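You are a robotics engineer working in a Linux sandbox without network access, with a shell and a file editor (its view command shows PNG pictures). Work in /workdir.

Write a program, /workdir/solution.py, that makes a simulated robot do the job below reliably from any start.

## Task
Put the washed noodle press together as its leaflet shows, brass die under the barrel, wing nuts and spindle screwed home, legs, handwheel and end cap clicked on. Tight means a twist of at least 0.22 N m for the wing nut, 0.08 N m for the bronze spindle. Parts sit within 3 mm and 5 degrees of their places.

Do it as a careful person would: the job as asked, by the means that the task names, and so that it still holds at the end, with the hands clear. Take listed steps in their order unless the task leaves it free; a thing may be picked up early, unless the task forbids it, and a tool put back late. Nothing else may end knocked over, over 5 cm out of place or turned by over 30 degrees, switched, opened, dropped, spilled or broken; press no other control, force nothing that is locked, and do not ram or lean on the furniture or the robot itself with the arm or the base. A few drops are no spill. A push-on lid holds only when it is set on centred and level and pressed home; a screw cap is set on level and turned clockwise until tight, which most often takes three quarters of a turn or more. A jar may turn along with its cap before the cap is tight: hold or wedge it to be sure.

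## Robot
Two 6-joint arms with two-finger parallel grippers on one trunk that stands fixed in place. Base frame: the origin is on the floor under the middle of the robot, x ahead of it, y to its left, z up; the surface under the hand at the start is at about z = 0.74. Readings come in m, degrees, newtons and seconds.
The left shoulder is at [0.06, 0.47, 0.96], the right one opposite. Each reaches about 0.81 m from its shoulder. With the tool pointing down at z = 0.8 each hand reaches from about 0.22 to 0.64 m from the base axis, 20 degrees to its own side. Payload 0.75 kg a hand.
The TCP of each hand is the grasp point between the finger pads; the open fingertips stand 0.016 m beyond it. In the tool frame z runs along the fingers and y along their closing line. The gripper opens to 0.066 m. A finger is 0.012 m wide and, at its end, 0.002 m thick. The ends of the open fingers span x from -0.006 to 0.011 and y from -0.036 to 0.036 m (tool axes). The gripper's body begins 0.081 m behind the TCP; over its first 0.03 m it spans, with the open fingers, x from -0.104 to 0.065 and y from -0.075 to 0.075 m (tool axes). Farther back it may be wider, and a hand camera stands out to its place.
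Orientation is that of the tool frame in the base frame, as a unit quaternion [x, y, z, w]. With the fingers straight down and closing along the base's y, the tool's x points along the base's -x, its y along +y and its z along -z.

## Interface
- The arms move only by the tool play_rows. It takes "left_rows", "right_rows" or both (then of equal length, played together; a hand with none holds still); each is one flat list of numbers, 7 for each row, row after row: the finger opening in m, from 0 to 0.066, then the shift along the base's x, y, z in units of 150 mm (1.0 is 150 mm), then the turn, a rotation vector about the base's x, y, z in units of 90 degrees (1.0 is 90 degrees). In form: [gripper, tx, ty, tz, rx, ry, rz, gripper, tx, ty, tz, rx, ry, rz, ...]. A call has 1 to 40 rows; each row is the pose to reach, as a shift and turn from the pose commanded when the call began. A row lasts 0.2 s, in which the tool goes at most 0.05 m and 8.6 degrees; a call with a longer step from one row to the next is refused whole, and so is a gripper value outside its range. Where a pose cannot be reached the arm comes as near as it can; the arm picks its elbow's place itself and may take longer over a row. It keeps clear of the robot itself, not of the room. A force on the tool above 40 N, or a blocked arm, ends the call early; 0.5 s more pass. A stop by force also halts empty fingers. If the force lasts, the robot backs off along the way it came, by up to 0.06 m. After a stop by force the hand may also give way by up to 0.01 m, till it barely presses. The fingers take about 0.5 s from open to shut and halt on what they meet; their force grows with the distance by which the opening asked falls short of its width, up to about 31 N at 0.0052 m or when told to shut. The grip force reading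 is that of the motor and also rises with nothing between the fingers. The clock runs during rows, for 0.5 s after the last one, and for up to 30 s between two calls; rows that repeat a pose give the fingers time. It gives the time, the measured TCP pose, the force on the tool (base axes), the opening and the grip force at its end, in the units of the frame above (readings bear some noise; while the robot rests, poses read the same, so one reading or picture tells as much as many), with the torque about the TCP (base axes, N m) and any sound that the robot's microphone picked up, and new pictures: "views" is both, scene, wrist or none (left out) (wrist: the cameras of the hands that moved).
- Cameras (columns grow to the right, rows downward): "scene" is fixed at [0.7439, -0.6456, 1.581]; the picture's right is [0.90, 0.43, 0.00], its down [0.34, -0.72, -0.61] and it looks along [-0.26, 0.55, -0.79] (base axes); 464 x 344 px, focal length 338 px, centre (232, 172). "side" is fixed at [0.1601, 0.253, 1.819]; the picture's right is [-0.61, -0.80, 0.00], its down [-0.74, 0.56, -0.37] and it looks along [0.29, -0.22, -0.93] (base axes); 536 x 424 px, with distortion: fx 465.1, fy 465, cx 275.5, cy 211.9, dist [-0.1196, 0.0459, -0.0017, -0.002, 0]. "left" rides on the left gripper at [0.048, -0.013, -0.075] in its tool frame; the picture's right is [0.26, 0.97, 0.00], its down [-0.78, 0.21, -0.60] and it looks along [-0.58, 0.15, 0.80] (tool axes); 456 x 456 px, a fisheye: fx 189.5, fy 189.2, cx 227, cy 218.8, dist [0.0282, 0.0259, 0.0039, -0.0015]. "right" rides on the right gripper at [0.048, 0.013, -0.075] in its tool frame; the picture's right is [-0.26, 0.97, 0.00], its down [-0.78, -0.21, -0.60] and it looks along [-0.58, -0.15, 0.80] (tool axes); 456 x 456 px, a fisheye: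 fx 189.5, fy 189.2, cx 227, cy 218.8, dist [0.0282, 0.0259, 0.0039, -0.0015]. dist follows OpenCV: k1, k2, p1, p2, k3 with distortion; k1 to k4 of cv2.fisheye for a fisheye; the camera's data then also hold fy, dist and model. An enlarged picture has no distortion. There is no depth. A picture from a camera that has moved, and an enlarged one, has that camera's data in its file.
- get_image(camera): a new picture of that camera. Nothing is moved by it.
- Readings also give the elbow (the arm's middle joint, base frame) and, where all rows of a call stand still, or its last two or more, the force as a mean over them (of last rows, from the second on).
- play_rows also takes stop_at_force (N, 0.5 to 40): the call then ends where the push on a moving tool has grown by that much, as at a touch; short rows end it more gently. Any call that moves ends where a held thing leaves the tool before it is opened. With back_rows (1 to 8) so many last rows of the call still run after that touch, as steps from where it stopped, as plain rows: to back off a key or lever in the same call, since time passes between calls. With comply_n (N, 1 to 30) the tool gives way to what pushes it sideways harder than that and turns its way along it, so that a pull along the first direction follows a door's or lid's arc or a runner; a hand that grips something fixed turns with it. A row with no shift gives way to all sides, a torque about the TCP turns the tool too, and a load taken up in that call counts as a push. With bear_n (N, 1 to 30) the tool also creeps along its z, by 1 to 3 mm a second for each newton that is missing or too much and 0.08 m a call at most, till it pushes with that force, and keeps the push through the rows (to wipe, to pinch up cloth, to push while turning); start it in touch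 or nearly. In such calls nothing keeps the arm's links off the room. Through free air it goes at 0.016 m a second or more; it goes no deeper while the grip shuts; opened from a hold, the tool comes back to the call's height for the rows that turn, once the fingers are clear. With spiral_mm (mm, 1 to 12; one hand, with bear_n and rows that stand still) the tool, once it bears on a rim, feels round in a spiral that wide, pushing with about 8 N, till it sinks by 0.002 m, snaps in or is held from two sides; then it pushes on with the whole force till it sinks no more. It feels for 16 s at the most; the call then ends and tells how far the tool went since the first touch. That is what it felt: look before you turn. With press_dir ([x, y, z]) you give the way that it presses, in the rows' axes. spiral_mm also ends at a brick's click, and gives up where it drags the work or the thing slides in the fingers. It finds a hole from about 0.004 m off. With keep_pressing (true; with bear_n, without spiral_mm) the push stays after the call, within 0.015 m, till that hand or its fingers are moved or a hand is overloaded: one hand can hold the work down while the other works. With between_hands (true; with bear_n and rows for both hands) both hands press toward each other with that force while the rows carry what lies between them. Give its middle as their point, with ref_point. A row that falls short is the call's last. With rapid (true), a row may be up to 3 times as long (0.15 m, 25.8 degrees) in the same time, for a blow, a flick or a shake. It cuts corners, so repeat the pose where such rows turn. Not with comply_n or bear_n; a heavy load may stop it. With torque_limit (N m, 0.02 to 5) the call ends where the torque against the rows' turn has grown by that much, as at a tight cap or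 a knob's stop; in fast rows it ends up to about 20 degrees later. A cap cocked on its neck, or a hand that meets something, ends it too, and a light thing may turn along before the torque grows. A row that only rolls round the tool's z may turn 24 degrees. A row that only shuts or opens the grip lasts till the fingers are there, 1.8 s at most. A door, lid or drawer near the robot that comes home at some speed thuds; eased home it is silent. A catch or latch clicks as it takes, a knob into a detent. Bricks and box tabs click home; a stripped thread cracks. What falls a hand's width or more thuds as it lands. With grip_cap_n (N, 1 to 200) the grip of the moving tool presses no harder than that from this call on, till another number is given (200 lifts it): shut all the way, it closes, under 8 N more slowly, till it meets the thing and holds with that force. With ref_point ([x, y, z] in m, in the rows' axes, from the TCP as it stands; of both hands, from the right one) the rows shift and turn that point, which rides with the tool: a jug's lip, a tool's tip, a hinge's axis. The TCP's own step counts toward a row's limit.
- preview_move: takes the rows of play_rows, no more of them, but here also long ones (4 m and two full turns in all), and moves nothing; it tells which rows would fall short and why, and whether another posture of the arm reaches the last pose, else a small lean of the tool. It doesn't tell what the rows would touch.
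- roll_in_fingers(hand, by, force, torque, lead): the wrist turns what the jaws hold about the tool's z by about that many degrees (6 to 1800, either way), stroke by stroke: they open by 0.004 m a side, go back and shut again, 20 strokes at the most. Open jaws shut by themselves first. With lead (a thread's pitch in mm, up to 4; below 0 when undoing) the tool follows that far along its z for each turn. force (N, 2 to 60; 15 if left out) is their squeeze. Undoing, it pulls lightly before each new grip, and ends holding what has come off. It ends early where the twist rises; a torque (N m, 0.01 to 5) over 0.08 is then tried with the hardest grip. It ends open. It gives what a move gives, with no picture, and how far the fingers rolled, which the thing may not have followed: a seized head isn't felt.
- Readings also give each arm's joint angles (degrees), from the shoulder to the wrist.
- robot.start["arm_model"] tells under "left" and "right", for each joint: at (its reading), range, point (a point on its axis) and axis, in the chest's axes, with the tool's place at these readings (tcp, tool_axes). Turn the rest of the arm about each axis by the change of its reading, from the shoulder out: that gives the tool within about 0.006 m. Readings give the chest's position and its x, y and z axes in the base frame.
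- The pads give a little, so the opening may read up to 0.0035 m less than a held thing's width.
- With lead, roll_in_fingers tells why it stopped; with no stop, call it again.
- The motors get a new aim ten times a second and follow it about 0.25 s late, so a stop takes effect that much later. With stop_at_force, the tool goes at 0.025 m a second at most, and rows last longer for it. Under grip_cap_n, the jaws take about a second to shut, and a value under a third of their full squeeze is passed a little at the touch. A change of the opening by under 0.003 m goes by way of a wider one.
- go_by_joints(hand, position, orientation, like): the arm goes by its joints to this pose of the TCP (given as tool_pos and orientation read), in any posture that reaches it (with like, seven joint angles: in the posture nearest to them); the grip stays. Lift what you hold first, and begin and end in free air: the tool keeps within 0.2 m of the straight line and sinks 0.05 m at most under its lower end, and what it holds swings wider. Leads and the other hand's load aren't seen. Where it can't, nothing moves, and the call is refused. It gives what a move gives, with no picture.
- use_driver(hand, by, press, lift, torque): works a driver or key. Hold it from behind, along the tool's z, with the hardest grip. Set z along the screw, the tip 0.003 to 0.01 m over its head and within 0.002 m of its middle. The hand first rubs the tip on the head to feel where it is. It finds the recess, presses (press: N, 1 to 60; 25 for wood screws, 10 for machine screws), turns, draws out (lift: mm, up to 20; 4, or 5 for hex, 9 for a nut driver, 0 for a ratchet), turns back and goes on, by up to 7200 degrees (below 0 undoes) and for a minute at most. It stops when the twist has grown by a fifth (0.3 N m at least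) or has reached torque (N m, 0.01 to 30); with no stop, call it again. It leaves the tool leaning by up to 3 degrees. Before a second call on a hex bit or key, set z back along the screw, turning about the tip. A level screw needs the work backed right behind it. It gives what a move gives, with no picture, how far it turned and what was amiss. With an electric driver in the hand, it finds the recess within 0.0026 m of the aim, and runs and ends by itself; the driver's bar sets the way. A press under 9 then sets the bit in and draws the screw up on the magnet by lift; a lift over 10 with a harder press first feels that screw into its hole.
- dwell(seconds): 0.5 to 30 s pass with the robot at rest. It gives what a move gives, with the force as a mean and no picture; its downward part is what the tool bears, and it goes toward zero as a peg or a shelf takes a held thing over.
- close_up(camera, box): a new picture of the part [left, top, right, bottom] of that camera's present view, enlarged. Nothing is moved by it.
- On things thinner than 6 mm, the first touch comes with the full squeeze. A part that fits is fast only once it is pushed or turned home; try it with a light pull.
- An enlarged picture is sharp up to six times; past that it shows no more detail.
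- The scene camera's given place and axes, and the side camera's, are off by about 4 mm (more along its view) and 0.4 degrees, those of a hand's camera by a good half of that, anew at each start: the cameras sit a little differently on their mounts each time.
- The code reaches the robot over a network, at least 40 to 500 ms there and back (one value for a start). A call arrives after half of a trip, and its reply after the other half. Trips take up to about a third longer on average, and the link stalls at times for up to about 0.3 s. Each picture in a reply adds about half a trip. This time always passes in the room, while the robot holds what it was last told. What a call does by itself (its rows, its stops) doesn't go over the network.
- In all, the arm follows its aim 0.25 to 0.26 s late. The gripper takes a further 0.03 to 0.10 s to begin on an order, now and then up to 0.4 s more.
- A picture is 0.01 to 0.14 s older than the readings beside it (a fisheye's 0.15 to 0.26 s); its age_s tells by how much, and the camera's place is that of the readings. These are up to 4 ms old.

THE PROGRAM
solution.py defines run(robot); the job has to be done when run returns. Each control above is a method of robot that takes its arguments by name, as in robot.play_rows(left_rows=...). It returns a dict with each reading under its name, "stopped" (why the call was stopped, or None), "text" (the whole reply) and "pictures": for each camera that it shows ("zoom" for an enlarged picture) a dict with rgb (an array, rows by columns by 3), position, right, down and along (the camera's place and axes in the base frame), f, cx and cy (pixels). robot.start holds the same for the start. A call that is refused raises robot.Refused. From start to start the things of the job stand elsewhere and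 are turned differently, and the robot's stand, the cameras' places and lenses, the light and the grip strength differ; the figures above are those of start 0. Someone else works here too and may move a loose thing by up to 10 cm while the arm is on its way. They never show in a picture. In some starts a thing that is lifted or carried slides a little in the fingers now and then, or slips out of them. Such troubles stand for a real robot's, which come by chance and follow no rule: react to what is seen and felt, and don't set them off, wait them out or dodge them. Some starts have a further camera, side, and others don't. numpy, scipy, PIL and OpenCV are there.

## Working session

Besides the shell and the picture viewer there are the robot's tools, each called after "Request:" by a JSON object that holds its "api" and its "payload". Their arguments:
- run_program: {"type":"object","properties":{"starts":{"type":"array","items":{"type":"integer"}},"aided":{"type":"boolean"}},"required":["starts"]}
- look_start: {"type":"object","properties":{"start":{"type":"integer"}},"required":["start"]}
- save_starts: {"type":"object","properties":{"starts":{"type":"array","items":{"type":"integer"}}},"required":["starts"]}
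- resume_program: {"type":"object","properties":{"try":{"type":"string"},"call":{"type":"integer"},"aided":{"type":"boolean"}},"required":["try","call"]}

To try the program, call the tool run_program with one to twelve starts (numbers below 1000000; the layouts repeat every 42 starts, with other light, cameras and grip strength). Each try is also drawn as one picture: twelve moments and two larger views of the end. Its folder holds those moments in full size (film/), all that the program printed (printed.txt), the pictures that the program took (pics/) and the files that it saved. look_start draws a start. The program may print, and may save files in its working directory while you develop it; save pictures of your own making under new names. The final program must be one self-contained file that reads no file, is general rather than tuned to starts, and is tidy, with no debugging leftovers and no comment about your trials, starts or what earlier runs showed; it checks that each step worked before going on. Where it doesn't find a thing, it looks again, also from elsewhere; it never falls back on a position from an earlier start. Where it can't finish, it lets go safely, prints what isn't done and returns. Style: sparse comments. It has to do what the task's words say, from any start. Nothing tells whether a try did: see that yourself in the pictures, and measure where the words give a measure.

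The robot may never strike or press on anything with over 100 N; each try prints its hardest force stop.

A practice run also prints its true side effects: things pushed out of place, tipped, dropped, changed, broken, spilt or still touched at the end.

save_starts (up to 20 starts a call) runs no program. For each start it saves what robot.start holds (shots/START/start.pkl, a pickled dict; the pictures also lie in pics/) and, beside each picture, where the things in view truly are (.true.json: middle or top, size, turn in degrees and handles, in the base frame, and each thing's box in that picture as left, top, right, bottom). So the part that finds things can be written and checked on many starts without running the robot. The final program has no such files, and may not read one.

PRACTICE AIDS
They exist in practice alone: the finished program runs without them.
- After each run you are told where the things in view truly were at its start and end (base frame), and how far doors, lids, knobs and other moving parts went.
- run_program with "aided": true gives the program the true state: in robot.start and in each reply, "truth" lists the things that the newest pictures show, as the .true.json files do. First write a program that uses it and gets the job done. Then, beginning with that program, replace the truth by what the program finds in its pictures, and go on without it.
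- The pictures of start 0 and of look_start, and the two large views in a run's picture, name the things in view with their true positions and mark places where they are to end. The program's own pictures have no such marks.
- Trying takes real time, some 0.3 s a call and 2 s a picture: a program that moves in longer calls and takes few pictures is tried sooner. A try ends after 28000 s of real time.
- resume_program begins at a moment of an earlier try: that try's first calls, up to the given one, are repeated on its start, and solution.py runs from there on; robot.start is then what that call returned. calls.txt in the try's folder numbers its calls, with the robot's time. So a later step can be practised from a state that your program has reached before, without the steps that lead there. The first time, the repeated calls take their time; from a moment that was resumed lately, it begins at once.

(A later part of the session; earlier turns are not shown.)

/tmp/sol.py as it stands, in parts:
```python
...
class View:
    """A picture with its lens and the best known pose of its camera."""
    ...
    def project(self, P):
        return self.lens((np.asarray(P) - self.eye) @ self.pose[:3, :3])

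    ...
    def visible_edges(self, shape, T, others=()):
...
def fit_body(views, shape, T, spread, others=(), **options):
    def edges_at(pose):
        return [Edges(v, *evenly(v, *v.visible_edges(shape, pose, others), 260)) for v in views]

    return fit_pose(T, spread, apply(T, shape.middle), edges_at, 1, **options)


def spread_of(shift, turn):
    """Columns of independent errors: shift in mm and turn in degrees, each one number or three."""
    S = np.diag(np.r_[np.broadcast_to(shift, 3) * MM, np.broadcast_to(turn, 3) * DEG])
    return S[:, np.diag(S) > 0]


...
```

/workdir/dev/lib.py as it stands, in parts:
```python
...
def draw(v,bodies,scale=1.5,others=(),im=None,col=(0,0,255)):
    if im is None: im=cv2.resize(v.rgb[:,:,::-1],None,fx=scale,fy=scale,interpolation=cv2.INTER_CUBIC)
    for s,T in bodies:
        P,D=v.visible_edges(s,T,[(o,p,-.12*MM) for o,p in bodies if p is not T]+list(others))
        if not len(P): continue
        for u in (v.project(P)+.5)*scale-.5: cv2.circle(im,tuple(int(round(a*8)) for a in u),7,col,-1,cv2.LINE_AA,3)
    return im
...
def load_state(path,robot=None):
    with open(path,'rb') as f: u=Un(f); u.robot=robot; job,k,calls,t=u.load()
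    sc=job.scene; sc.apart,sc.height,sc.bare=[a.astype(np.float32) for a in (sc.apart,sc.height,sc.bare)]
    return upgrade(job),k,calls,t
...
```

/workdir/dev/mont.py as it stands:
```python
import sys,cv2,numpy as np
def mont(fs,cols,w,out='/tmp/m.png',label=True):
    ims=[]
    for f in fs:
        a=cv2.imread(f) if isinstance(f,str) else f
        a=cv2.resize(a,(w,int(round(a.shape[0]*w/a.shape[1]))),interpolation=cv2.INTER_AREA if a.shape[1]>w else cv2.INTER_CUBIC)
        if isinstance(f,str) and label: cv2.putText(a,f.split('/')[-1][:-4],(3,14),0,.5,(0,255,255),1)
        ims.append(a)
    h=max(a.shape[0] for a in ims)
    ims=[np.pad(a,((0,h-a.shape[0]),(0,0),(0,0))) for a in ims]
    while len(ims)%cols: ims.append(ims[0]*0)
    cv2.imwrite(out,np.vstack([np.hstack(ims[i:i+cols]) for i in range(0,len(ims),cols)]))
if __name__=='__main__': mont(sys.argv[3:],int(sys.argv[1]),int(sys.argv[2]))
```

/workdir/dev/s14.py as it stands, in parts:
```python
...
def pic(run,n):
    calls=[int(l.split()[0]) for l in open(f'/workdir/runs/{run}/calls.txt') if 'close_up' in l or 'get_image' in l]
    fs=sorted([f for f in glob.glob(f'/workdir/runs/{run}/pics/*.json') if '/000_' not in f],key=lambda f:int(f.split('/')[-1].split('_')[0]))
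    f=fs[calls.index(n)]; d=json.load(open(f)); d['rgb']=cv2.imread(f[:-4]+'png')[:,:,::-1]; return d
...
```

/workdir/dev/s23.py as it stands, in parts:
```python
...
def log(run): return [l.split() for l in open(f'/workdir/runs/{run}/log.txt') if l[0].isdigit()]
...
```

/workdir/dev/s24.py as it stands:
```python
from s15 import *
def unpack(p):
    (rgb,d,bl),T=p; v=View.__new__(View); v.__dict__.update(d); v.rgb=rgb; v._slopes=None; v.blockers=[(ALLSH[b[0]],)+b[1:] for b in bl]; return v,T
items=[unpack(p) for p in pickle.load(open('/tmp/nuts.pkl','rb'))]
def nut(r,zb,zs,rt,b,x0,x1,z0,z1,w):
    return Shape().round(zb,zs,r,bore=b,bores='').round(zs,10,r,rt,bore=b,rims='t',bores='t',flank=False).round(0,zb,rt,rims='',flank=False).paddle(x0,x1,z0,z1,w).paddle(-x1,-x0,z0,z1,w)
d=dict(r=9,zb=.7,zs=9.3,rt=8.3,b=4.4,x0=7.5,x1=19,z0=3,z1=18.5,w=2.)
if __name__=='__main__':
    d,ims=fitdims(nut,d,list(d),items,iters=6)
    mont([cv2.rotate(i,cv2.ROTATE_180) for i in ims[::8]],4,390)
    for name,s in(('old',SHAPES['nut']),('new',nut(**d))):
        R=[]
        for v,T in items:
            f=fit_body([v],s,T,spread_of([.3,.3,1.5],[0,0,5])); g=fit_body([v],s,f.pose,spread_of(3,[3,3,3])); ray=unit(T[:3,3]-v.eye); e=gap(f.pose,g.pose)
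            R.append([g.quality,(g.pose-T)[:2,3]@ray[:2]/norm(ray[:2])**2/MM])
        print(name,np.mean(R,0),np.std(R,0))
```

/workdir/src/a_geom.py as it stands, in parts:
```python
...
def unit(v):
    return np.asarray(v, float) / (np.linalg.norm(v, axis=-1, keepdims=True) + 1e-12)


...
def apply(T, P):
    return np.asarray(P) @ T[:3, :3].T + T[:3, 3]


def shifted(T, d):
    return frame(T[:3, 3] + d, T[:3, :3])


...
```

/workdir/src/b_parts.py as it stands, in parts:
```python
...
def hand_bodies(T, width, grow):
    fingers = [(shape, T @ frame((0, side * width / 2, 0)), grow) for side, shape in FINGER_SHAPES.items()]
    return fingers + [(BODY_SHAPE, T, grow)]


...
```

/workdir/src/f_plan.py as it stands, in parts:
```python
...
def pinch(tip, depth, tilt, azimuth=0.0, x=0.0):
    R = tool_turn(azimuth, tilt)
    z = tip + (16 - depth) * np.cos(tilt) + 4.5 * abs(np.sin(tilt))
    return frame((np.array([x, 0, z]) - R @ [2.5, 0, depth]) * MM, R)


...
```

View /tmp/m.png

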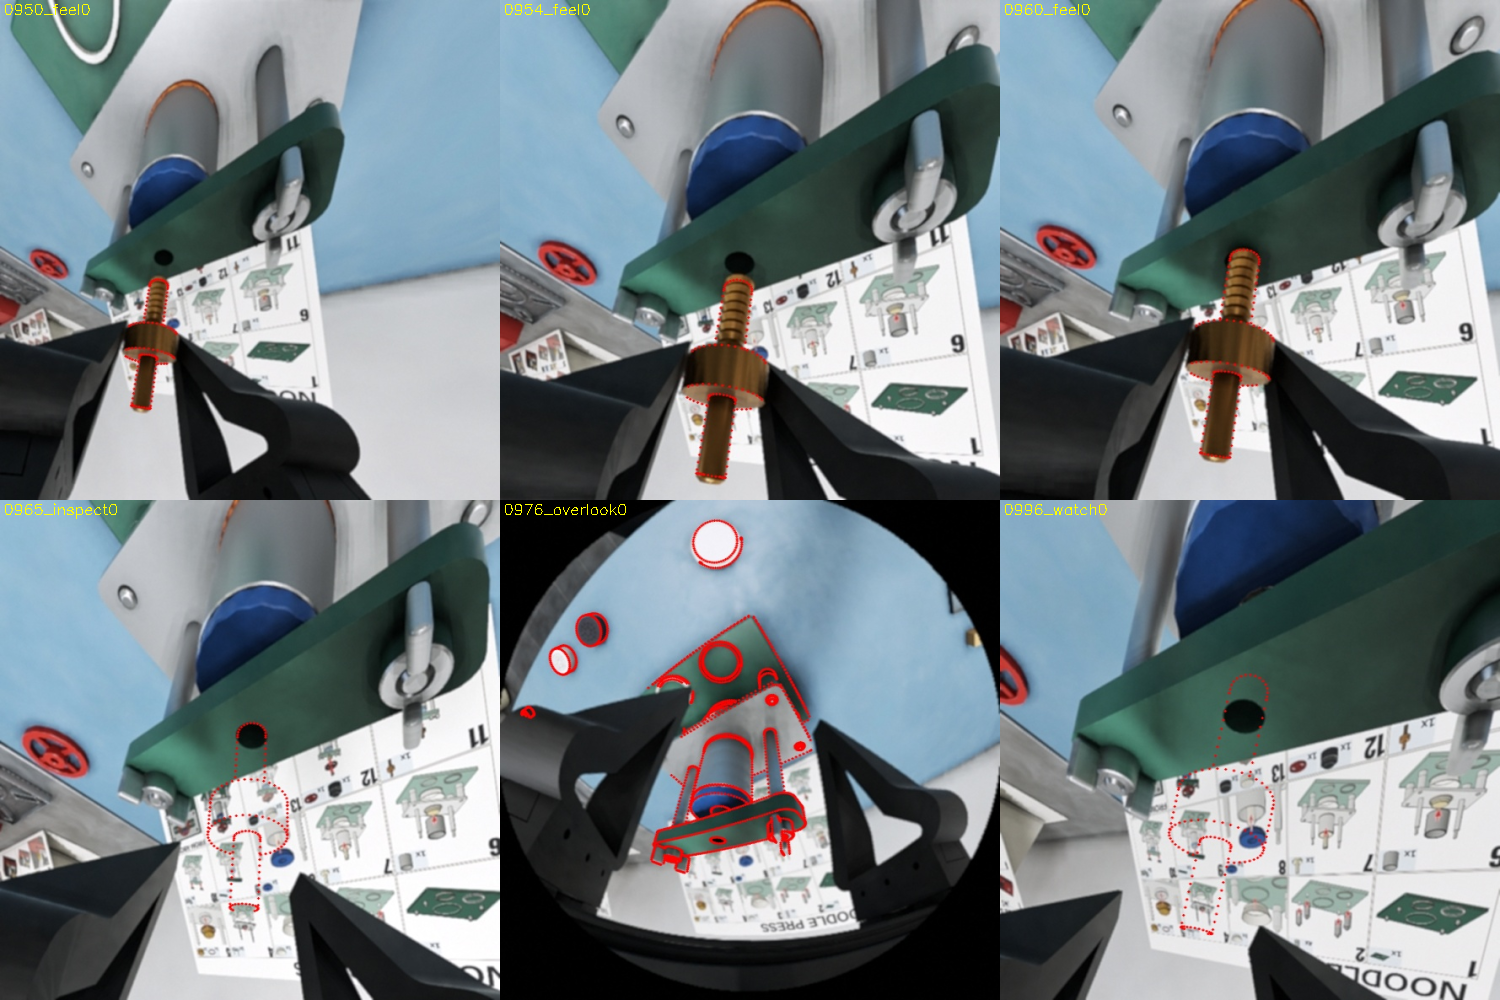

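```bash
cd /workdir; for f in runs/03[4-6]*/log.txt; do echo -n "$(basename $(dirname $f)) "; awk '/=== STEP/{on=($6=="spindle")} on&&/SWING/{exit} on&&/PLAN/{printf "%s t%d ",$5,$9} on&&/ feel /{printf "f%s(%s %s) ",$4,$6,$8} on&&/inside/{printf "| in %s ",$4} on&&/seen at/{printf "SEEN %s %s %s %s %s ",$5,$6,$7,$8,$9}' $f; echo; done; awk '$1>=1086 && $1<=1097' runs/035_start2/log.txt | grep -E "above|lowered"
```

```text
034_start10 right t45 f0.76([-0.1 0.0) f0.85([-0.4 1.0) f0.84([0.3 -0.2) | in -0.03 f0.78([0.2 -0.7) SEEN [0.7 0.1 -0.2 -0.1 -0.3 
034_start11 right t40 f0.72([-0.2 0.1) f0.81([0.3 0.4) f0.81([0.0 -0.0) | in 0.00 f0.79([0.2 -0.1) SEEN [0.3 -0.2 -0.0 -0.0 0.1 
034_start13 
034_start14 right t55 f0.68([0.6 -0.3) f0.89([-0.1 0.2) f0.88([0.0 -0.0) | in 0.25 f0.84([0.4 -0.6) SEEN [0.3 0.2 0.0 -0.4 -0.0 
034_start16 right t20 f0.77([-0.2 -0.1) f0.73([0.2 -0.5) f0.72([0.0 0.0) | in 1.41 left t20 f0.78([-0.0 -0.7) f0.77([0.2 -0.1) f0.79([0.0 -0.1) | in -1.16 f0.78([0.8 -0.2) SEEN [0.0 -0.4 -0.8 0.7 0.5 
034_start18 
034_start2 
034_start4 right t35 f0.75([-0.0 0.1) f0.80([0.1 0.6) f0.83([0.2 -0.1) | in -1.06 f0.78([0.6 -0.9) SEEN [0.3 1.4 -0.3 -0.4 0.0 
034_start6 right t40 f0.79([-0.2 0.1) f0.77([0.2 0.1) f0.75([-0.1 0.2) | in -0.25 f0.77([0.7 -0.4) SEEN [0.4 -0.1 -0.4 -0.3 0.3 
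034_start7 right t45 f0.78([0.0 0.3) f0.85([-0.0 0.4) f0.84([-0.1 0.1) f0.85([0.0 -0.1) | in -0.59 f0.78([0.6 -0.6) SEEN [0.6 0.5 -0.5 -0.2 0.0 
034_start8 right t50 f0.78([-0.0 0.0) f0.88([-0.7 1.1) f0.81([0.6 -0.8) f0.86([-0.3 0.4) | in 0.25 f0.78([0.4 -0.2) SEEN [1.1 0.7 -0.4 -0.1 -0.1 
034_start9 right t35 f0.81([0.4 -0.3) f0.84([-0.1 2.0) f0.81([-0.0 0.1) | in -0.70 f0.82([0.7 -0.6) SEEN [-0.3 -0.2 -0.4 -0.4 0.3 
035_start13 right t30 f0.78([0.2 -0.2) f0.83([1.0 3.9) f0.83([0.0 0.1) | in -0.05 f0.80([0.2 0.1) SEEN [0.7 -0.3 -0.6 -0.3 -0.2 
035_start18 right t40 f0.81([-0.4 -0.3) f0.78([0.3 0.4) f0.77([0.1 -0.1) | in -0.48 f0.77([0.6 -0.6) SEEN [0.6 -0.2 -0.1 -0.6 0.1 
035_start2 right t50 f0.78([-0.1 0.2) f0.77([-0.3 0.9) f0.76([0.0 0.1) | in 4.35 f0.80([0.2 0.1) SEEN [-0.2 1.4 4.2 0.1 -0.1 f0.77([-0.6 0.8) f0.81([-0.0 0.1) | in 0.70 f0.73([0.9 -1.1) SEEN [0.7 -0.5 0.0 -0.4 -0.2 
036_start0 right t45 f0.80([-0.1 -0.1) f0.87([-0.1 0.7) f0.84([0.0 0.1) | in 0.06 f0.78([0.6 -0.6) SEEN [1.0 0.3 -0.5 -0.6 0.1 
036_start1 right t50 f0.74([0.4 -0.6) f0.82([-0.4 0.6) f0.85([0.1 0.0) | in -0.10 f0.81([0.4 -0.6) SEEN [0.9 0.5 -0.3 -0.1 0.3 
036_start12 right t45 f0.71([0.1 -0.1) f0.81([-0.3 0.5) f0.82([0.2 -0.1) | in 0.41 f0.79([0.3 -0.3) SEEN [0.3 0.3 0.1 -0.1 -0.0 
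036_start15 right t55 f0.60([0.0 0.8) f0.87([-0.5 0.4) f0.86([-0.1 0.1) | in -0.06 f0.78([0.9 -0.4) SEEN [0.9 1.0 -0.4 -0.4 0.3 
036_start17 right t40 f0.79([-0.0 0.1) f0.81([0.0 0.4) f0.80([0.1 -0.0) | in -0.27 f0.79([0.5 -0.3) SEEN [0.5 1.1 -0.4 -0.3 0.3 
036_start19 left t25 f0.77([0.0 0.0) f0.79([0.2 -0.2) f0.76([0.0 -0.1) | in -0.28 f0.76([0.7 -0.4) SEEN [-0.5 0.2 -0.2 0.3 0.4 
036_start20 right t40 f0.73([-0.1 0.4) f0.74([0.1 0.5) f0.72([-0.0 -0.0) | in -0.06 f0.72([0.8 -0.4) SEEN [-0.0 -0.2 -0.3 -0.5 0.2 
036_start21 right t50 f0.80([0.2 -0.3) f0.88([-0.6 1.2) f0.87([-0.1 0.2) | in 0.15 f0.79([0.3 0.1) SEEN [0.2 0.8 0.1 0.0 -0.1 
036_start22 right t60 f0.67([0.2 0.1) f0.88([-0.3 0.6) f0.85([0.3 -0.3) | in 0.45 f0.80([0.1 -0.1) SEEN [0.3 1.1 0.4 -0.2 0.1 
036_start23 right t25 f0.79([-0.1 -0.3) f0.80([0.3 0.2) f0.79([-0.1 0.2) | in -0.21 f0.79([1.1 -0.8) SEEN [0.1 -0.5 -0.1 -1.0 0.4 
036_start3 left t40 f0.74([-0.0 0.1) f0.76([-1.9 2.4) f0.68([-0.4 0.4) | in 0.84 f0.78([2.5 -2.5) SEEN [-1.4 2.4 1.5 1.5 1.0 
036_start5 right t55 f0.71([0.1 -0.1) f0.88([0.1 -0.1) f0.85([0.1 -0.0) f0.85([-0.1 0.2) f0.87([-0.1 0.2) | in 0.69 f0.75([0.8 -0.6) SEEN [1.3 0.2 -0.2 -0.3 0.1 
1091 2217s above [0.7 -0.3 7.9 0.0 -0.2 -0.1]
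1092 2218s above [1.0 0.7 0.0 -0.2 0.2 0.1]
1093 2220s above [0.9 0.7 -0.0 -0.2 0.2 -0.1]
1094 2221s lowered -1.50 [-0.4 1.2 4.4 0.3 -0.2 0.0]
```

```bash
cd /workdir; sed -n 75,265p src/a_geom.py; cat src/c_vision.py
```

```text
    """T shifted by x[:3] and turned by x[3:] about pivot, all in the outer frame."""
    pivot = T[:3, 3] if pivot is None else pivot
    R = rot(x[3:])
    return frame(pivot + R @ (T[:3, 3] - pivot) + x[:3], R @ T[:3, :3])


def gap(A, B):
    """The shift and turn that take A to B."""
    return np.r_[B[:3, 3] - A[:3, 3], rotvec(B[:3, :3] @ A[:3, :3].T)]


def yaw_of(T):
    return float(np.arctan2(T[1, 0], T[0, 0]))


def lean_of(T):
    return float(np.arccos(np.clip(T[2, 2], -1, 1)))


def spin(T, angle):
    return T @ flat(0, 0, 0, angle)


def skews(P):
    S = np.zeros(P.shape[:-1] + (3, 3))
    S[..., 0, 1], S[..., 0, 2], S[..., 1, 2] = -P[..., 2], P[..., 1], -P[..., 0]
    return S - np.swapaxes(S, -1, -2)


# ---------------------------------------------------------------- shapes

class Shape:
    """A part made of upright rounds and slabs (given in mm): its edges, outlines and solid volume."""

    def __init__(self):
        self.points, self.tangents = np.zeros((0, 3)), np.zeros((0, 3))
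        self.flanks, self.rods = np.zeros((0, 5)), np.zeros((0, 11))
        self.solids = []
        self.low, self.high = np.full(3, 1.0), np.full(3, -1.0)

    def _add(self, P, T):
        self.points = np.vstack([self.points, P * MM])
        self.tangents = np.vstack([self.tangents, T])

    def _solid(self, at, z0, z1, half, boxy, holes):
        at, half = np.array(at) * MM, np.array(half) * MM
        self.solids.append((at, z0 * MM, z1 * MM, half, boxy, np.array(holes, float).reshape(-1, 3) * MM))
        self.low = np.minimum(self.low, [*(at - half), z0 * MM])
        self.high = np.maximum(self.high, [*(at + half), z1 * MM])

    def arc(self, z, r, at=(0, 0), start=0.0, sweep=2 * np.pi, count=None):
        count = count or max(4, int(sweep / np.pi * (8 + 0.9 * r)))
        a = start + sweep * (np.arange(count) + 0.5) / count
        c, s = np.cos(a), np.sin(a)
        self._add(np.c_[at[0] + r * c, at[1] + r * s, 0 * a + z], np.c_[-s, c, 0 * a])
        return self

    def line(self, a, b, count=None):
        a, b = np.array(a, float), np.array(b, float)
        count = count or max(3, int(norm(b - a) / 5))
        self._add(a + np.outer((np.arange(count) + 0.5) / count, b - a), np.tile(unit(b - a), (count, 1)))
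        return self

    def round(self, z0, z1, r0, r1=None, bore=0.0, at=(0, 0), rims="bt", bores="bt", flank=True):
        r1 = r0 if r1 is None else r1
        for key, z, r in (("b", z0, r0), ("t", z1, r1)):
            if key in rims:
                self.arc(z, r, at)
            if bore and key in bores:
                self.arc(z, bore, at)
        if flank:
            count = 1 + int(np.sqrt(z1 - z0) * 2)
            u = (np.arange(count) + 0.5) / count
            rows = np.c_[0 * u + at[0], 0 * u + at[1], z0 + u * (z1 - z0), r0 + u * (r1 - r0)] * MM
            self.flanks = np.vstack([self.flanks, np.c_[rows, 0 * u + (r1 - r0) / (z1 - z0)]])
        self._solid(at, z0, z1, [min(r0, r1)] * 2, False, [(*at, bore)] if bore else [])
        return self

    def slab(self, z0, z1, hx, hy, corner=0.0, holes=(), at=(0, 0), rims="bt", spacing=5):
        corners = [(at[0] + sx * (hx - corner), at[1] + sy * (hy - corner)) for sx, sy in ((1, 1), (-1, 1), (-1, -1), (1, -1))]
        for key, z in (("b", z0), ("t", z1)):
            if key not in rims:
                continue
            for k, (x, y) in enumerate(corners):
                (u, v), out = corners[k - 1], corner * np.array([np.cos(k * np.pi / 2), np.sin(k * np.pi / 2), 0])
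                self.line(out + (u, v, z), out + (x, y, z), max(3, int(np.hypot(x - u, y - v) / spacing)))
                if corner > 3:
                    self.arc(z, corner, (x, y), k * np.pi / 2, np.pi / 2, int(2 + 2.5 * corner / spacing))
            for x, y, r in holes:
                self.arc(z, r, (x, y))
        if corner > 10:
            for xy in corners:
                self.round(z0, z1, corner, at=xy, rims="")
                self.solids[-1] = self.solids[-1][:-1] + (np.array(holes) * MM,)
            self._solid(at, z0, z1, (hx, hy - corner), True, holes)
            hx -= corner
        self._solid(at, z0, z1, (hx, hy), True, holes)
        return self

    def paddle(self, x0, x1, z0, z1, hy, r):
        """An upright plate along x with rounded edges."""
        corners = np.array([(x0 + r, 0, z0 + r), (x1 - r, 0, z0 + r), (x1 - r, 0, z1 - r), (x0 + r, 0, z1 - r)])
        for a, b in zip(corners, np.roll(corners, -1, 0)):
            along = unit(b - a)
            rows = [[*(a + u * (b - a)) * MM, *along, along[2], 0, -along[0], r * MM, (hy - r) * MM] for u in np.linspace(0, 1, 10)]
            self.rods = np.vstack([self.rods, rows])
        return self.slab(z0 + 0.3 * r, z1 - 0.3 * r, (x1 - x0) / 2 - 0.3 * r, hy - 0.3 * r, at=((x0 + x1) / 2, 0), rims="")

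    @property
    def middle(self):
        return (self.low + self.high) / 2

    @property
    def radius(self):
        return norm(self.high - self.low) / 2

    def hull(self):
        """Points spread over the surface."""
        P = np.vstack([self.edges(eye)[0] for eye in ([1, 0, 0], [0, 1, 0])])
        return P[np.unique(np.rint(P / 0.007), axis=0, return_index=True)[1]]

    def edges(self, eye):
        """Points and tangents of all edges and outlines for a viewer at eye."""
        x, y, z, r, slope = self.flanks.T
        dx, dy = eye[0] - x, eye[1] - y
        half = np.arccos(np.clip((r + slope * (eye[2] - z)) / (np.hypot(dx, dy) + 1e-9), -1, 1))
        P, T = [self.points], [self.tangents]
        centre, along, out, rounding, spacing = np.split(self.rods, [3, 6, 9, 10], 1)
        across = unit(np.cross(along, eye - centre))
        for side in (-1, 1):
            outer = side * (across * out).sum(1) > -0.15
            P.append((centre + side * (rounding * across + spacing * np.sign(across) * [0, 1, 0]))[outer])
            T.append(along[outer])
            a = np.arctan2(dy, dx) + side * half
            P.append(np.c_[x + r * np.cos(a), y + r * np.sin(a), z])
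            T.append(unit(np.c_[slope * np.cos(a), slope * np.sin(a), 0 * a + 1]))
        return np.vstack(P), np.vstack(T)

    def hides(self, P, eye, grow):
        """Which points the shape, grown by that much, hides from eye."""
        hidden = np.zeros(len(P), bool)
        D = eye - P
        D = np.where(np.abs(D) < 1e-9, 1e-9, D)
        flat_sq = D[:, 0] ** 2 + D[:, 1] ** 2

        def through_circle(x, y, r):
            ox, oy = P[:, 0] - x, P[:, 1] - y
            b = (ox * D[:, 0] + oy * D[:, 1]) / flat_sq
            disc = b * b - (ox * ox + oy * oy - r * r) / flat_sq
            root = np.where(disc > 0, np.sqrt(np.abs(disc)), -9.0)
            return -b - root, -b + root

        def through_band(axis, lo, hi):
            a, b = (lo - P[:, axis]) / D[:, axis], (hi - P[:, axis]) / D[:, axis]
            return np.minimum(a, b), np.maximum(a, b)

        for at, z0, z1, half, boxy, holes in self.solids:
            spans = [through_band(2, z0 - grow, z1 + grow)]
            if boxy:
                spans += [through_band(k, at[k] - half[k] - grow, at[k] + half[k] + grow) for k in (0, 1)]
            else:
                spans.append(through_circle(*at, half[0] + grow))
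            enter = np.maximum(np.max([s[0] for s in spans], 0), 0)
            leave = np.minimum(np.min([s[1] for s in spans], 0), 1)
            hit = leave > enter
            if hit.any():
                for x, y, r in holes:
                    a, b = through_circle(x, y, r - grow)
                    hit &= ~((a <= enter) & (b >= leave))
                hidden |= hit
        return hidden

    def distance(self, P):
        """Distance of points from the solid volume, below zero inside."""
        best = np.full(len(P), 1.0)
        for at, z0, z1, half, boxy, holes in self.solids:
            d = P[:, :2] - at
            if boxy:
                d = np.abs(d) - half
                side = np.hypot(*np.maximum(d, 0).T) + np.minimum(d.max(1), 0)
            else:
                side = np.hypot(*d.T) - half[0]
            for x, y, r in holes:
                side = np.maximum(side, r - np.hypot(P[:, 0] - x, P[:, 1] - y))
            tall = np.maximum(z0 - P[:, 2], P[:, 2] - z1)
            outside = np.hypot(np.maximum(side, 0), np.maximum(tall, 0))
            best = np.minimum(best, outside + np.minimum(np.maximum(side, tall), 0))
        return best


# ---------------------------------------------------------------- pictures and edge fitting

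class View:
    """A picture with its lens and the best known pose of its camera."""

    def __init__(self, picture):
        self.rgb = np.ascontiguousarray(picture["rgb"])
        self.size = np.array(self.rgb.shape[1::-1])
        self.focal = np.array([picture["f"], picture.get("fy", picture["f"])], float)
        self.centre = np.array([picture["cx"], picture["cy"]], float) - PIXEL_MIDDLE
        self.model, self.dist = picture.get("model"), picture.get("dist")
        axes = np.array([picture["right"], picture["down"], picture["along"]], float).T
        self.given = frame(picture["position"], Rotation.from_matrix(axes).as_matrix())
        self.pose = self.given.copy()
        self.blockers = []
        self._slopes = None

    @property
    def eye(self):
        return self.pose[:3, 3]

    def lens(self, Q):
        z = Q[..., 2:]
        if self.model == "fisheye":
            r = np.linalg.norm(Q[..., :2], axis=-1, keepdims=True) + 1e-12
            t = np.arctan2(r, z)
            k, s = self.dist, t * t
            uv = Q[..., :2] * (t * (1 + s * (k[0] + s * (k[1] + s * (k[2] + s * k[3])))) / r)
        else:
            uv = Q[..., :2] / np.maximum(z, 1e-4)
            if self.model == "radial":
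                k1, k2, p1, p2, k3 = self.dist
                u, v = np.clip(uv[..., 0], -1.3, 1.3), np.clip(uv[..., 1], -1.3, 1.3)
                s = u * u + v * v
                g = 1 + s * (k1 + s * (k2 + s * k3))
                uv = np.stack([u * g + 2 * p1 * u * v + p2 * (s + 2 * u * u), v * g + p1 * (s + 2 * v * v) + 2 * p2 * u * v], -1)
        return uv * self.focal + self.centre

    def project(self, P):
        return self.lens((np.asarray(P) - self.eye) @ self.pose[:3, :3])

    def inside(self, uv, margin=3):
        ok = np.all((uv > margin) & (uv < self.size - 1 - margin), -1)
        if self.model == "fisheye":
            ok &= np.linalg.norm(uv - self.centre, axis=-1) < 0.47 * self.size[0] - margin
        return ok

    @property
    def slopes(self):
        if self._slopes is None:
            image = cv2.GaussianBlur(np.sqrt(self.rgb.astype(np.float32) + 20) * 20, (0, 0), 0.8)
            self._slopes = [cv2.Sobel(image, cv2.CV_32F, 1 - k, k, ksize=3, scale=1 / 8) for k in (0, 1)]
        return self._slopes

    def strength(self, uv, normal):
        """Colour change across the normal at pixels uv (N, K, 2), damped where the change runs another way."""
        uv = uv.astype(np.float32)
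        gx, gy = (cv2.remap(g, uv, None, cv2.INTER_LINEAR) for g in self.slopes)
        nx, ny = (normal[:, k, None, None].astype(np.float32) for k in (0, 1))
        across, along = ((gx * nx + gy * ny) ** 2).mean(-1), ((gy * nx - gx * ny) ** 2).mean(-1)
        return np.sqrt(across) * (across / (across + along + 0.05)) ** 2

    def colours(self, P):
        uv = self.project(P).astype(np.float32)
        return cv2.remap(self.rgb, uv.reshape(1, -1, 2), None, cv2.INTER_LINEAR)[0].astype(float)

    def hidden(self, P, others):
        """Which points lie behind the given (shape, pose, margin) bodies or behind the robot."""
        hidden = np.zeros(len(P), bool)
        ray = self.eye - P
        length_sq = (ray ** 2).sum(1) + 1e-12
        for shape, T, grow in list(others) + self.blockers:
            to = apply(T, shape.middle) - P
            near = to - ray * np.clip((to * ray).sum(1) / length_sq, 0, 1)[:, None]
            test = np.nonzero(~hidden & ((near ** 2).sum(1) < (shape.radius + grow) ** 2))[0]
            if len(test):
                back = inv(T)
                hidden[test] = shape.hides(apply(back, P[test]), apply(back, self.eye), grow)
        return hidden

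    def visible_edges(self, shape, T, others=()):
        P, D = shape.edges(apply(inv(T), self.eye))
        P, D = apply(T, P), D @ T[:3, :3].T
        keep = self.inside(self.project(P))
        P, D = P[keep], D[keep]
        keep = ~self.hidden(P, [(shape, T, -0.12 * MM), *others])
        return P[keep], D[keep]


class Edges:
    """Model edge points of one view, with the picture's edges found along their normals."""

    PEAKS = 6

    def __init__(self, view, P, D):
        self.view, self.P = view, P
        self.uv = view.project(P)
        jac = np.stack([view.project(P + e * 1e-5) - self.uv for e in np.eye(3)], -1) / 1e-5
        self.tangent = unit(np.einsum("nij,nj->ni", jac, D))
        self.normal = self.tangent[:, ::-1] * [1, -1]
        self.pull = np.einsum("ni,nij->nj", self.normal, jac)

    def jacobian(self, pivot):
        return np.c_[self.pull, np.cross(self.P - pivot, self.pull)]

    def search(self, reach):
        steps = np.arange(-reach - 1, reach + 2.0)
        line = self.uv[:, None] + steps[None, :, None] * self.normal[:, None]
        g = sum(self.view.strength(line + k * self.tangent[:, None], self.normal) for k in (-1.5, 0, 1.5)) / 3
        a, b, c = g[:, :-2], g[:, 1:-1], g[:, 2:]
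        peak = (b >= a) & (b > c) & self.view.inside(line[:, 1:-1], 1)
        worth = np.where(peak, b * b / (b * b + 2.0 ** 2) * (0.6 + 0.4 * b / (b + 10)), 0)
        where = steps[1:-1] + 0.5 * (a - c) / np.minimum(a - 2 * b + c, -1e-6) * peak
        order = np.argsort(-worth, 1)[:, :self.PEAKS + reach // 4]
        return np.take_along_axis(where, order, 1), np.take_along_axis(worth, order, 1)


def solve_edges(J, where, worth, start, reach, rng):
    """The change x, in units of its prior's spread, that lays the model edges (moving by J x) on found ones."""
    size = J.shape[1]
    per_point = min(1.0, 120 / len(J))

    def merit(x, width):
        miss = (where - (J @ x)[:, None]) / width
        return (worth * np.exp(-0.5 * miss * miss)).max(1).sum() * per_point - 0.25 * np.sum((x + start) ** 2)

    def settle(x, widths):
        for width in widths:
            w = worth * np.exp(-0.5 * ((where - (J @ x)[:, None]) / width) ** 2)
            total = w.sum(1)
            aim = (w * where).sum(1) / (total + 1e-9)
            weight = total / (total + 0.15) * worth.max(1) * per_point / max(width, 1.0) ** 2
            H = (J.T * weight) @ J + np.eye(size)
            x = np.linalg.solve(H, J.T @ (weight * aim) - start)
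        return x, H

    seeds = [np.zeros(size)]
    if reach > 6:
        cells = np.arange(-reach - 2, reach + 3)
        rows = np.arange(len(J))[::max(1, len(J) // 200)]
        cloud = rng.normal(size=(1200, size)) * rng.uniform(0.2, 1.4, (1200, 1)) - start
        for width in np.geomspace(reach / 6, 1.3, 4):
            table = (worth[rows, None] * np.exp(-0.5 * ((where[rows, None] - cells[:, None]) / width) ** 2)).max(2)
            table = (table - 0.7 * table.mean(1, keepdims=True)).astype(np.float32)
            index = np.clip(np.rint(cloud @ J[rows].T).astype(int) + reach + 2, 0, len(cells) - 1)
            score = table[np.arange(len(rows)), index].mean(1) * 120 - 0.25 * ((cloud + start) ** 2).sum(1)
            best = cloud[np.argsort(-score)[:24]]
            step = np.linalg.cholesky(np.linalg.inv(J[rows].T @ J[rows] / len(rows) / width ** 2 + 4 * np.eye(size)))
            jitter = rng.normal(size=(600, size)) @ step.T * rng.uniform(0.1, 0.9, (600, 1))
            cloud = np.vstack([best, np.repeat(best, 25, 0) + jitter])
        seeds += list(best[:12:3])
    tries = [settle(x, (2.0, 1.5, 1.2, 1.0, 0.8, 0.8)) for x in seeds]
    x, H = max(tries, key=lambda t: merit(t[0], 0.9))
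    miss = np.abs(where - (J @ x)[:, None])
    return x, H, float((worth * (miss < 1.3)).max(1).mean())


class Fit:
    """A fitted pose, its covariance as shift and turn about pivot, and how well the edges agreed."""

    def __init__(self, pose, cov=None, pivot=None, quality=0.0, count=0):
        self.pose, self.cov, self.pivot, self.quality, self.count = pose, cov, pivot, quality, count


def fit_pose(T, spread, pivot, edges_at, sign, rounds=3, most=40):
    """Refines T within spread (6 x n) about pivot; edges_at(T) gives the Edges that move with it, or against it."""
    rng = np.random.default_rng(1)
    x, fit = np.zeros(spread.shape[1]), Fit(T)
    for k in range(rounds):
        groups = [e for e in edges_at(fit.pose) if len(e.P)]
        if sum(len(e.P) for e in groups) < 12:
            return Fit(T)
        J = sign * np.vstack([e.jacobian(pivot + spread[:3] @ x) for e in groups]) @ spread
        reach = int(np.clip(2.5 * np.percentile(np.linalg.norm(J, axis=1), 80), 4, most))
        reach = min(reach, (most, 9, 4)[min(k, 2)])
        found = [e.search(reach) for e in groups]
        step, H, quality = solve_edges(J, np.vstack([f[0] for f in found]), np.vstack([f[1] for f in found]), x, reach, rng)
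        x = x + step
        fit = Fit(nudged(T, spread @ x, pivot), spread @ np.linalg.inv(H) @ spread.T, pivot, quality, len(J))
    return fit


def thinned(P, D, most):
    keep = np.linspace(0, len(P) - 1, most).astype(int) if len(P) > most else slice(None)
    return P[keep], D[keep]


def fit_body(views, shape, T, spread, others=(), **options):
    def edges_at(pose):
        return [Edges(v, *evenly(v, *v.visible_edges(shape, pose, others), 260)) for v in views]

    return fit_pose(T, spread, apply(T, shape.middle), edges_at, 1, **options)


def spread_of(shift, turn):
    """Columns of independent errors: shift in mm and turn in degrees, each one number or three."""
    S = np.diag(np.r_[np.broadcast_to(shift, 3) * MM, np.broadcast_to(turn, 3) * DEG])
    return S[:, np.diag(S) > 0]


def fit_camera(views, bodies, T, spread, extra=(), **options):
    """Refines the pose T that the views' cameras ride on, from the edges of known (shape, pose) bodies."""
    mounts = [inv(T) @ v.pose for v in views]
    riders = [[(s, inv(T) @ pose, grow) for s, pose, grow in v.blockers] for v in views]

    def carry(pose):
        for v, mount, rider in zip(views, mounts, riders):
            v.pose, v.blockers = pose @ mount, [(s, pose @ local, grow) for s, local, grow in rider]

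    def edges_at(pose):
        carry(pose)
        groups = []
        for v in views:
            seen = [v.visible_edges(s, at, [(o, p, -0.12 * MM) for o, p in bodies if p is not at] + list(extra)) for s, at in bodies]
            groups.append(Edges(v, *evenly(v, np.vstack([p for p, _ in seen]), np.vstack([d for _, d in seen]), 500)))
        return groups

    fit = fit_pose(T, spread, T[:3, 3], edges_at, -1, **options)
    carry(fit.pose)
    return fit


def evenly(view, P, D, most):
    """Edge points thinned so that none crowd in the picture."""
    if len(P):
        cell = np.floor(view.project(P) / 4).astype(int)
        keep = np.sort(np.unique(cell[:, 0] * 4096 + cell[:, 1], return_index=True)[1])
        P, D = P[keep], D[keep]
    return thinned(P, D, most)
```

```bash
cd /workdir/dev; cat s23.py | head -30; echo ----; cat s25.py; echo ----; cat s14.py | head -20; cd ..; python3 dev/mont.py 3 620 runs/036_start3/dbg/0954_feel0.jpg runs/036_start3/dbg/0960_feel0.jpg runs/035_start2/dbg/1110_*feel0.jpg runs/035_start2/dbg/1107_feel0.jpg 2>&1 | tail -1
```

```text
from s14 import *
def log(run): return [l.split() for l in open(f'/workdir/runs/{run}/log.txt') if l[0].isdigit()]
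def mount_given(hand):
    m=frame([.048,-.013 if hand=='left' else .013,-.075],np.array([[.26,.97,0],[-.78,.21,-.6],[-.58,.15,.8]] if hand=='left' else [[-.26,.97,0],[-.78,-.21,-.6],[-.58,-.15,.8]]).T); m[:3,:3]=Rotation.from_matrix(m[:3,:3]).as_matrix(); return m
def watched(run,step):
    job,_,c0,_=load_state(f'/workdir/runs/{run}/state_{step}.pkl'); after,_,c1,_=load_state(f'/workdir/runs/{run}/state_{step+1}.pkl')
    L=[w for w in log(run) if c0<int(w[0])<=c1]; hand=[w[3] for w in L if w[2]=='SWING'][-1]; arm=[a for a in after.arms if a.hand==hand][0]
    loc={int(w[0]) for w in L if w[2]=='locate'}; nut=[t for t in after.scene.named('wing nut') if t.fitted][-1]; out=[]
    W=[w for w in L if w[2]=='watch' and int(w[0]) in loc]
    for w in W[1:4]+W[4:][-1:]:
        n=int(w[0]); vs=[View(pic(run,n-1)),View(pic(run,n))]; tool=arm.true_of(vs[0].given@inv(mount_given(hand)))
        for v in vs: v.pose=tool@arm.mount; v.blockers=hand_bodies(tool,.054,1.5*MM)
        rest=[t for t in after.scene.things if t.fitted and t is not nut]
        f=fit_camera(vs,[t.body for t in rest],tool,spread_of(1.5,.5),[(nut.shape,nut.pose,6*MM)])
        yoke=after.scene.named('yoke')[0]; g=fit_body(vs[:1],yoke.shape,yoke.pose,spread_of([.6,.6,.3],0),[(nut.shape,nut.pose,6*MM)])
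        v=vs[0]; v.pose=shifted(v.pose,(yoke.pose-g.pose)[:3,3]); v.known=2
        z=float(w[7].strip(']')); T=flat(*nut.pose[:2,3],nut.pose[2,3]*0+after.base.pose[2,3]+.198+z*MM,float(w[8])*DEG)
        if f.quality>.5 and g.quality>.45: out.append((v,T))
    return out
if __name__=='__main__':
    items=[]
    for s in (4,6,7,8,9,10,14,16):
        for step in (12,13): items+=watched(f'034_start{s}',step)
    print(len(items)); pickle.dump([((v.rgb,{k:x for k,x in v.__dict__.items() if k not in('rgb','_slopes','blockers')},[(SNAME.get(id(b[0])),)+b[1:] for b in v.blockers]),T) for v,T in items],open('/tmp/nuts.pkl','wb'))
    ims=[]
    for v,T in items[::5]:
        c=v.project(apply(T,[0,0,.009])[None])[0]; h=int(v.project(apply(T,np.array([[0,0,.009]])+0)+v.pose[:3,0]*.024)[0,0]-c[0])
        a=cv2.getRectSubPix(v.rgb[:,:,::-1].copy(),(2*h,2*h),tuple(map(float,c))); ims.append(cv2.rotate((255*(a/255.)**.55).astype(np.uint8),cv2.ROTATE_180))
    mont(ims[:12],4,390)
----
from s24 import *
def nut(r,zb,zs,zt,rt,b,x0,x1,z0,z1,w,q):
    return Shape().round(zb,zs,r,bore=b,bores='').round(zs,zt,r,rt,bore=b,rims='t',bores='t',flank=False).round(0,zb,rt,rims='',flank=False).paddle(x0,x1,z0,z1,w,q).paddle(-x1,-x0,z0,z1,w,q)
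d=dict(r=9,zb=.8,zs=10.4,zt=11.1,rt=8.3,b=4.5,x0=7.05,x1=18.95,z0=2.5,z1=19.4,w=2.25,q=1.5)
if __name__=='__main__':
    it=items[::2]
    def refit(d,Ts,S): 
        s=nut(**d); return [fit_body([v],s,T,S) for (v,_),T in zip(it,Ts)]
    F=refit(d,[shifted(T,-.5*MM*UP) for _,T in it],spread_of([2,2,2],[1,1,5])); Ts=[f.pose for f in F]; print(np.mean([f.quality for f in F]))
    def score(d):
        s=nut(**d); return np.mean([fit_body([v],s,T,spread_of(.3,.3),rounds=1).quality for (v,_),T in zip(it,Ts)])
    for step in(.2,.15,.07):
        for k in list(d)[1:]:
            vals=d[k]+step*np.arange(-2,3); 
            if k=='zb': vals=vals[vals>.05]
            if k=="zs": vals=vals[vals<d["zt"]-.05]
            if k=="zt": vals=vals[vals>d["zs"]+.05]
            sc=[score({**d,k:x}) for x in vals]; d[k]=round(float(vals[np.argmax(sc)]),2)
        F=refit(d,Ts,spread_of(1.5,[1,1,2])); Ts=[f.pose for f in F]; print(d,np.mean([f.quality for f in F]),flush=True)
    s=nut(**d); ims=[]; R=[]
    for (v,T0),Ti in zip(it,Ts):
        ray=unit(T0[:3,3]-v.eye); R.append((Ti-T0)[:2,3]@ray[:2]/norm(ray[:2])**2/MM)
        im=draw(v,[(s,Ti)],2); uv=v.project(v.visible_edges(s,Ti)[0])*2; c=(uv.min(0)+uv.max(0))/2; h=int((uv.max(0)-uv.min(0)).max()/2+15)
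        ims.append(cv2.rotate(cv2.getRectSubPix(im,(2*h,2*h),tuple(float(a) for a in c)),cv2.ROTATE_180))
    print(np.round(R,1),np.median(R)); mont(ims[::4],4,390)
----
from lib import *
import json
def pic(run,n):
    calls=[int(l.split()[0]) for l in open(f'/workdir/runs/{run}/calls.txt') if 'close_up' in l or 'get_image' in l]
    fs=sorted([f for f in glob.glob(f'/workdir/runs/{run}/pics/*.json') if '/000_' not in f],key=lambda f:int(f.split('/')[-1].split('_')[0]))
    f=fs[calls.index(n)]; d=json.load(open(f)); d['rgb']=cv2.imread(f[:-4]+'png')[:,:,::-1]; return d
if __name__=='__main__':
    ims=[]
    for run,ns in(('028_start5',(1250,1255,1290)),('028_start15',(1076,1110)),('028_start17',(1196,))):
        for n in ns:
            a=pic(run,n)['rgb'][:,:,::-1]; a=(255*(a/255.)**.5).astype(np.uint8); h,w=a.shape[:2]
            ims.append(cv2.rotate(a[h//4:3*h//4+h//8,w//5:w*4//5],cv2.ROTATE_180))
    mont(ims,3,520)
AttributeError: 'NoneType' object has no attribute 'shape'
```

```bash
cd /workdir/dev; cat > s27.py <<'E'
from s23 import *
import functools
def held_views(name,runs,step):
    out=[]
    for run in runs:
        p=f'/workdir/runs/{run}/state_{step}.pkl'
        if not os.path.exists(p): continue
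        job,_,c0,_=load_state(p)
        if job.todo[0].name!=name: continue
        L=[w for w in log(run) if int(w[0])>=c0]; got=0
        for i,w in enumerate(L):
            if w[2]=='PLAN': hand=[x for x in w if x in HANDS][0]; arm=[a for a in job.arms if a.hand==hand][0]; tilt=float(w[w.index('tilt')+1])*DEG
            if w[2]=='width': wd=float(w[3])*MM
            if w[2] in('SWING',) or w[2]=='===' and int(w[4])>step: break
            if w[2] in('hover','seen'):
                n=int(w[0]); v=View(pic(run,n-1)); v.pose=arm.mount.copy(); v.blockers=hand_bodies(np.eye(4),wd+2*MM,1.5*MM)
                tip,depth=PINCHES[name][:2]; out.append((run,n,v,inv(pinch(tip,depth,tilt))))
    return out
if __name__=='__main__':
    runs=sorted(os.path.basename(d) for d in glob.glob('/workdir/runs/03[4-6]_start*'))
    it=held_views('spindle',runs,14); print(len(it))
    sh=SHAPES['spindle']; ims=[]
    for run,n,v,T in it:
        if run not in('036_start3','036_start1','036_start19'): continue
        ray=unit(apply(T,sh.middle)-v.eye); res=[]
        for d in(-4,-2,0,2,4):
            f=fit_body([v],sh,shifted(T,ray*d*MM),spread_of([1,.4,1],[.5,1.5,.5]),most=50); res.append((f.quality,(apply(f.pose,sh.middle)-apply(T,sh.middle))@ray/MM,f))
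        print(run,n,' '.join(f'{q:.2f}@{x:.1f}' for q,x,_ in res)); f=max(res,key=lambda r:r[0])[2]
        im=draw(v,[(sh,f.pose)],2.5); uv=v.project(v.visible_edges(sh,f.pose)[0])*2.5; c=(uv.min(0)+uv.max(0))/2; h=int((uv.max(0)-uv.min(0)).max()/2+25)
        ims.append(cv2.rotate(cv2.getRectSubPix(im,(2*h,2*h),tuple(float(a) for a in c)),cv2.ROTATE_180))
    mont(ims[1:9:3]+ims[2:9:3],3,560)
E
OMP_NUM_THREADS=1 python3 s27.py
```

```text
78
036_start1 904 0.81@0.1 0.82@0.6 0.82@1.1 0.80@1.7 0.86@4.1
036_start1 908 0.85@0.2 0.86@0.8 0.85@1.2 0.85@1.7 0.83@4.1
036_start1 916 0.81@0.1 0.81@0.4 0.81@1.0 0.82@1.6 0.79@4.3
036_start19 955 0.78@-0.9 0.79@-0.7 0.79@-0.4 0.78@-0.2 0.78@0.1
036_start19 959 0.76@-1.0 0.76@-0.8 0.76@-0.5 0.76@-0.3 0.77@0.0
036_start19 966 0.76@-1.2 0.76@-1.0 0.76@-0.7 0.76@-0.5 0.74@-0.1
036_start3 950 0.75@-1.2 0.73@-0.5 0.76@0.4 0.57@2.3 0.47@4.8
036_start3 954 0.74@-1.1 0.76@-0.8 0.76@-0.6 0.76@-0.3 0.48@4.1
036_start3 960 0.78@-1.0 0.77@-0.8 0.77@-0.6 0.77@-0.3 0.77@-0.1
```

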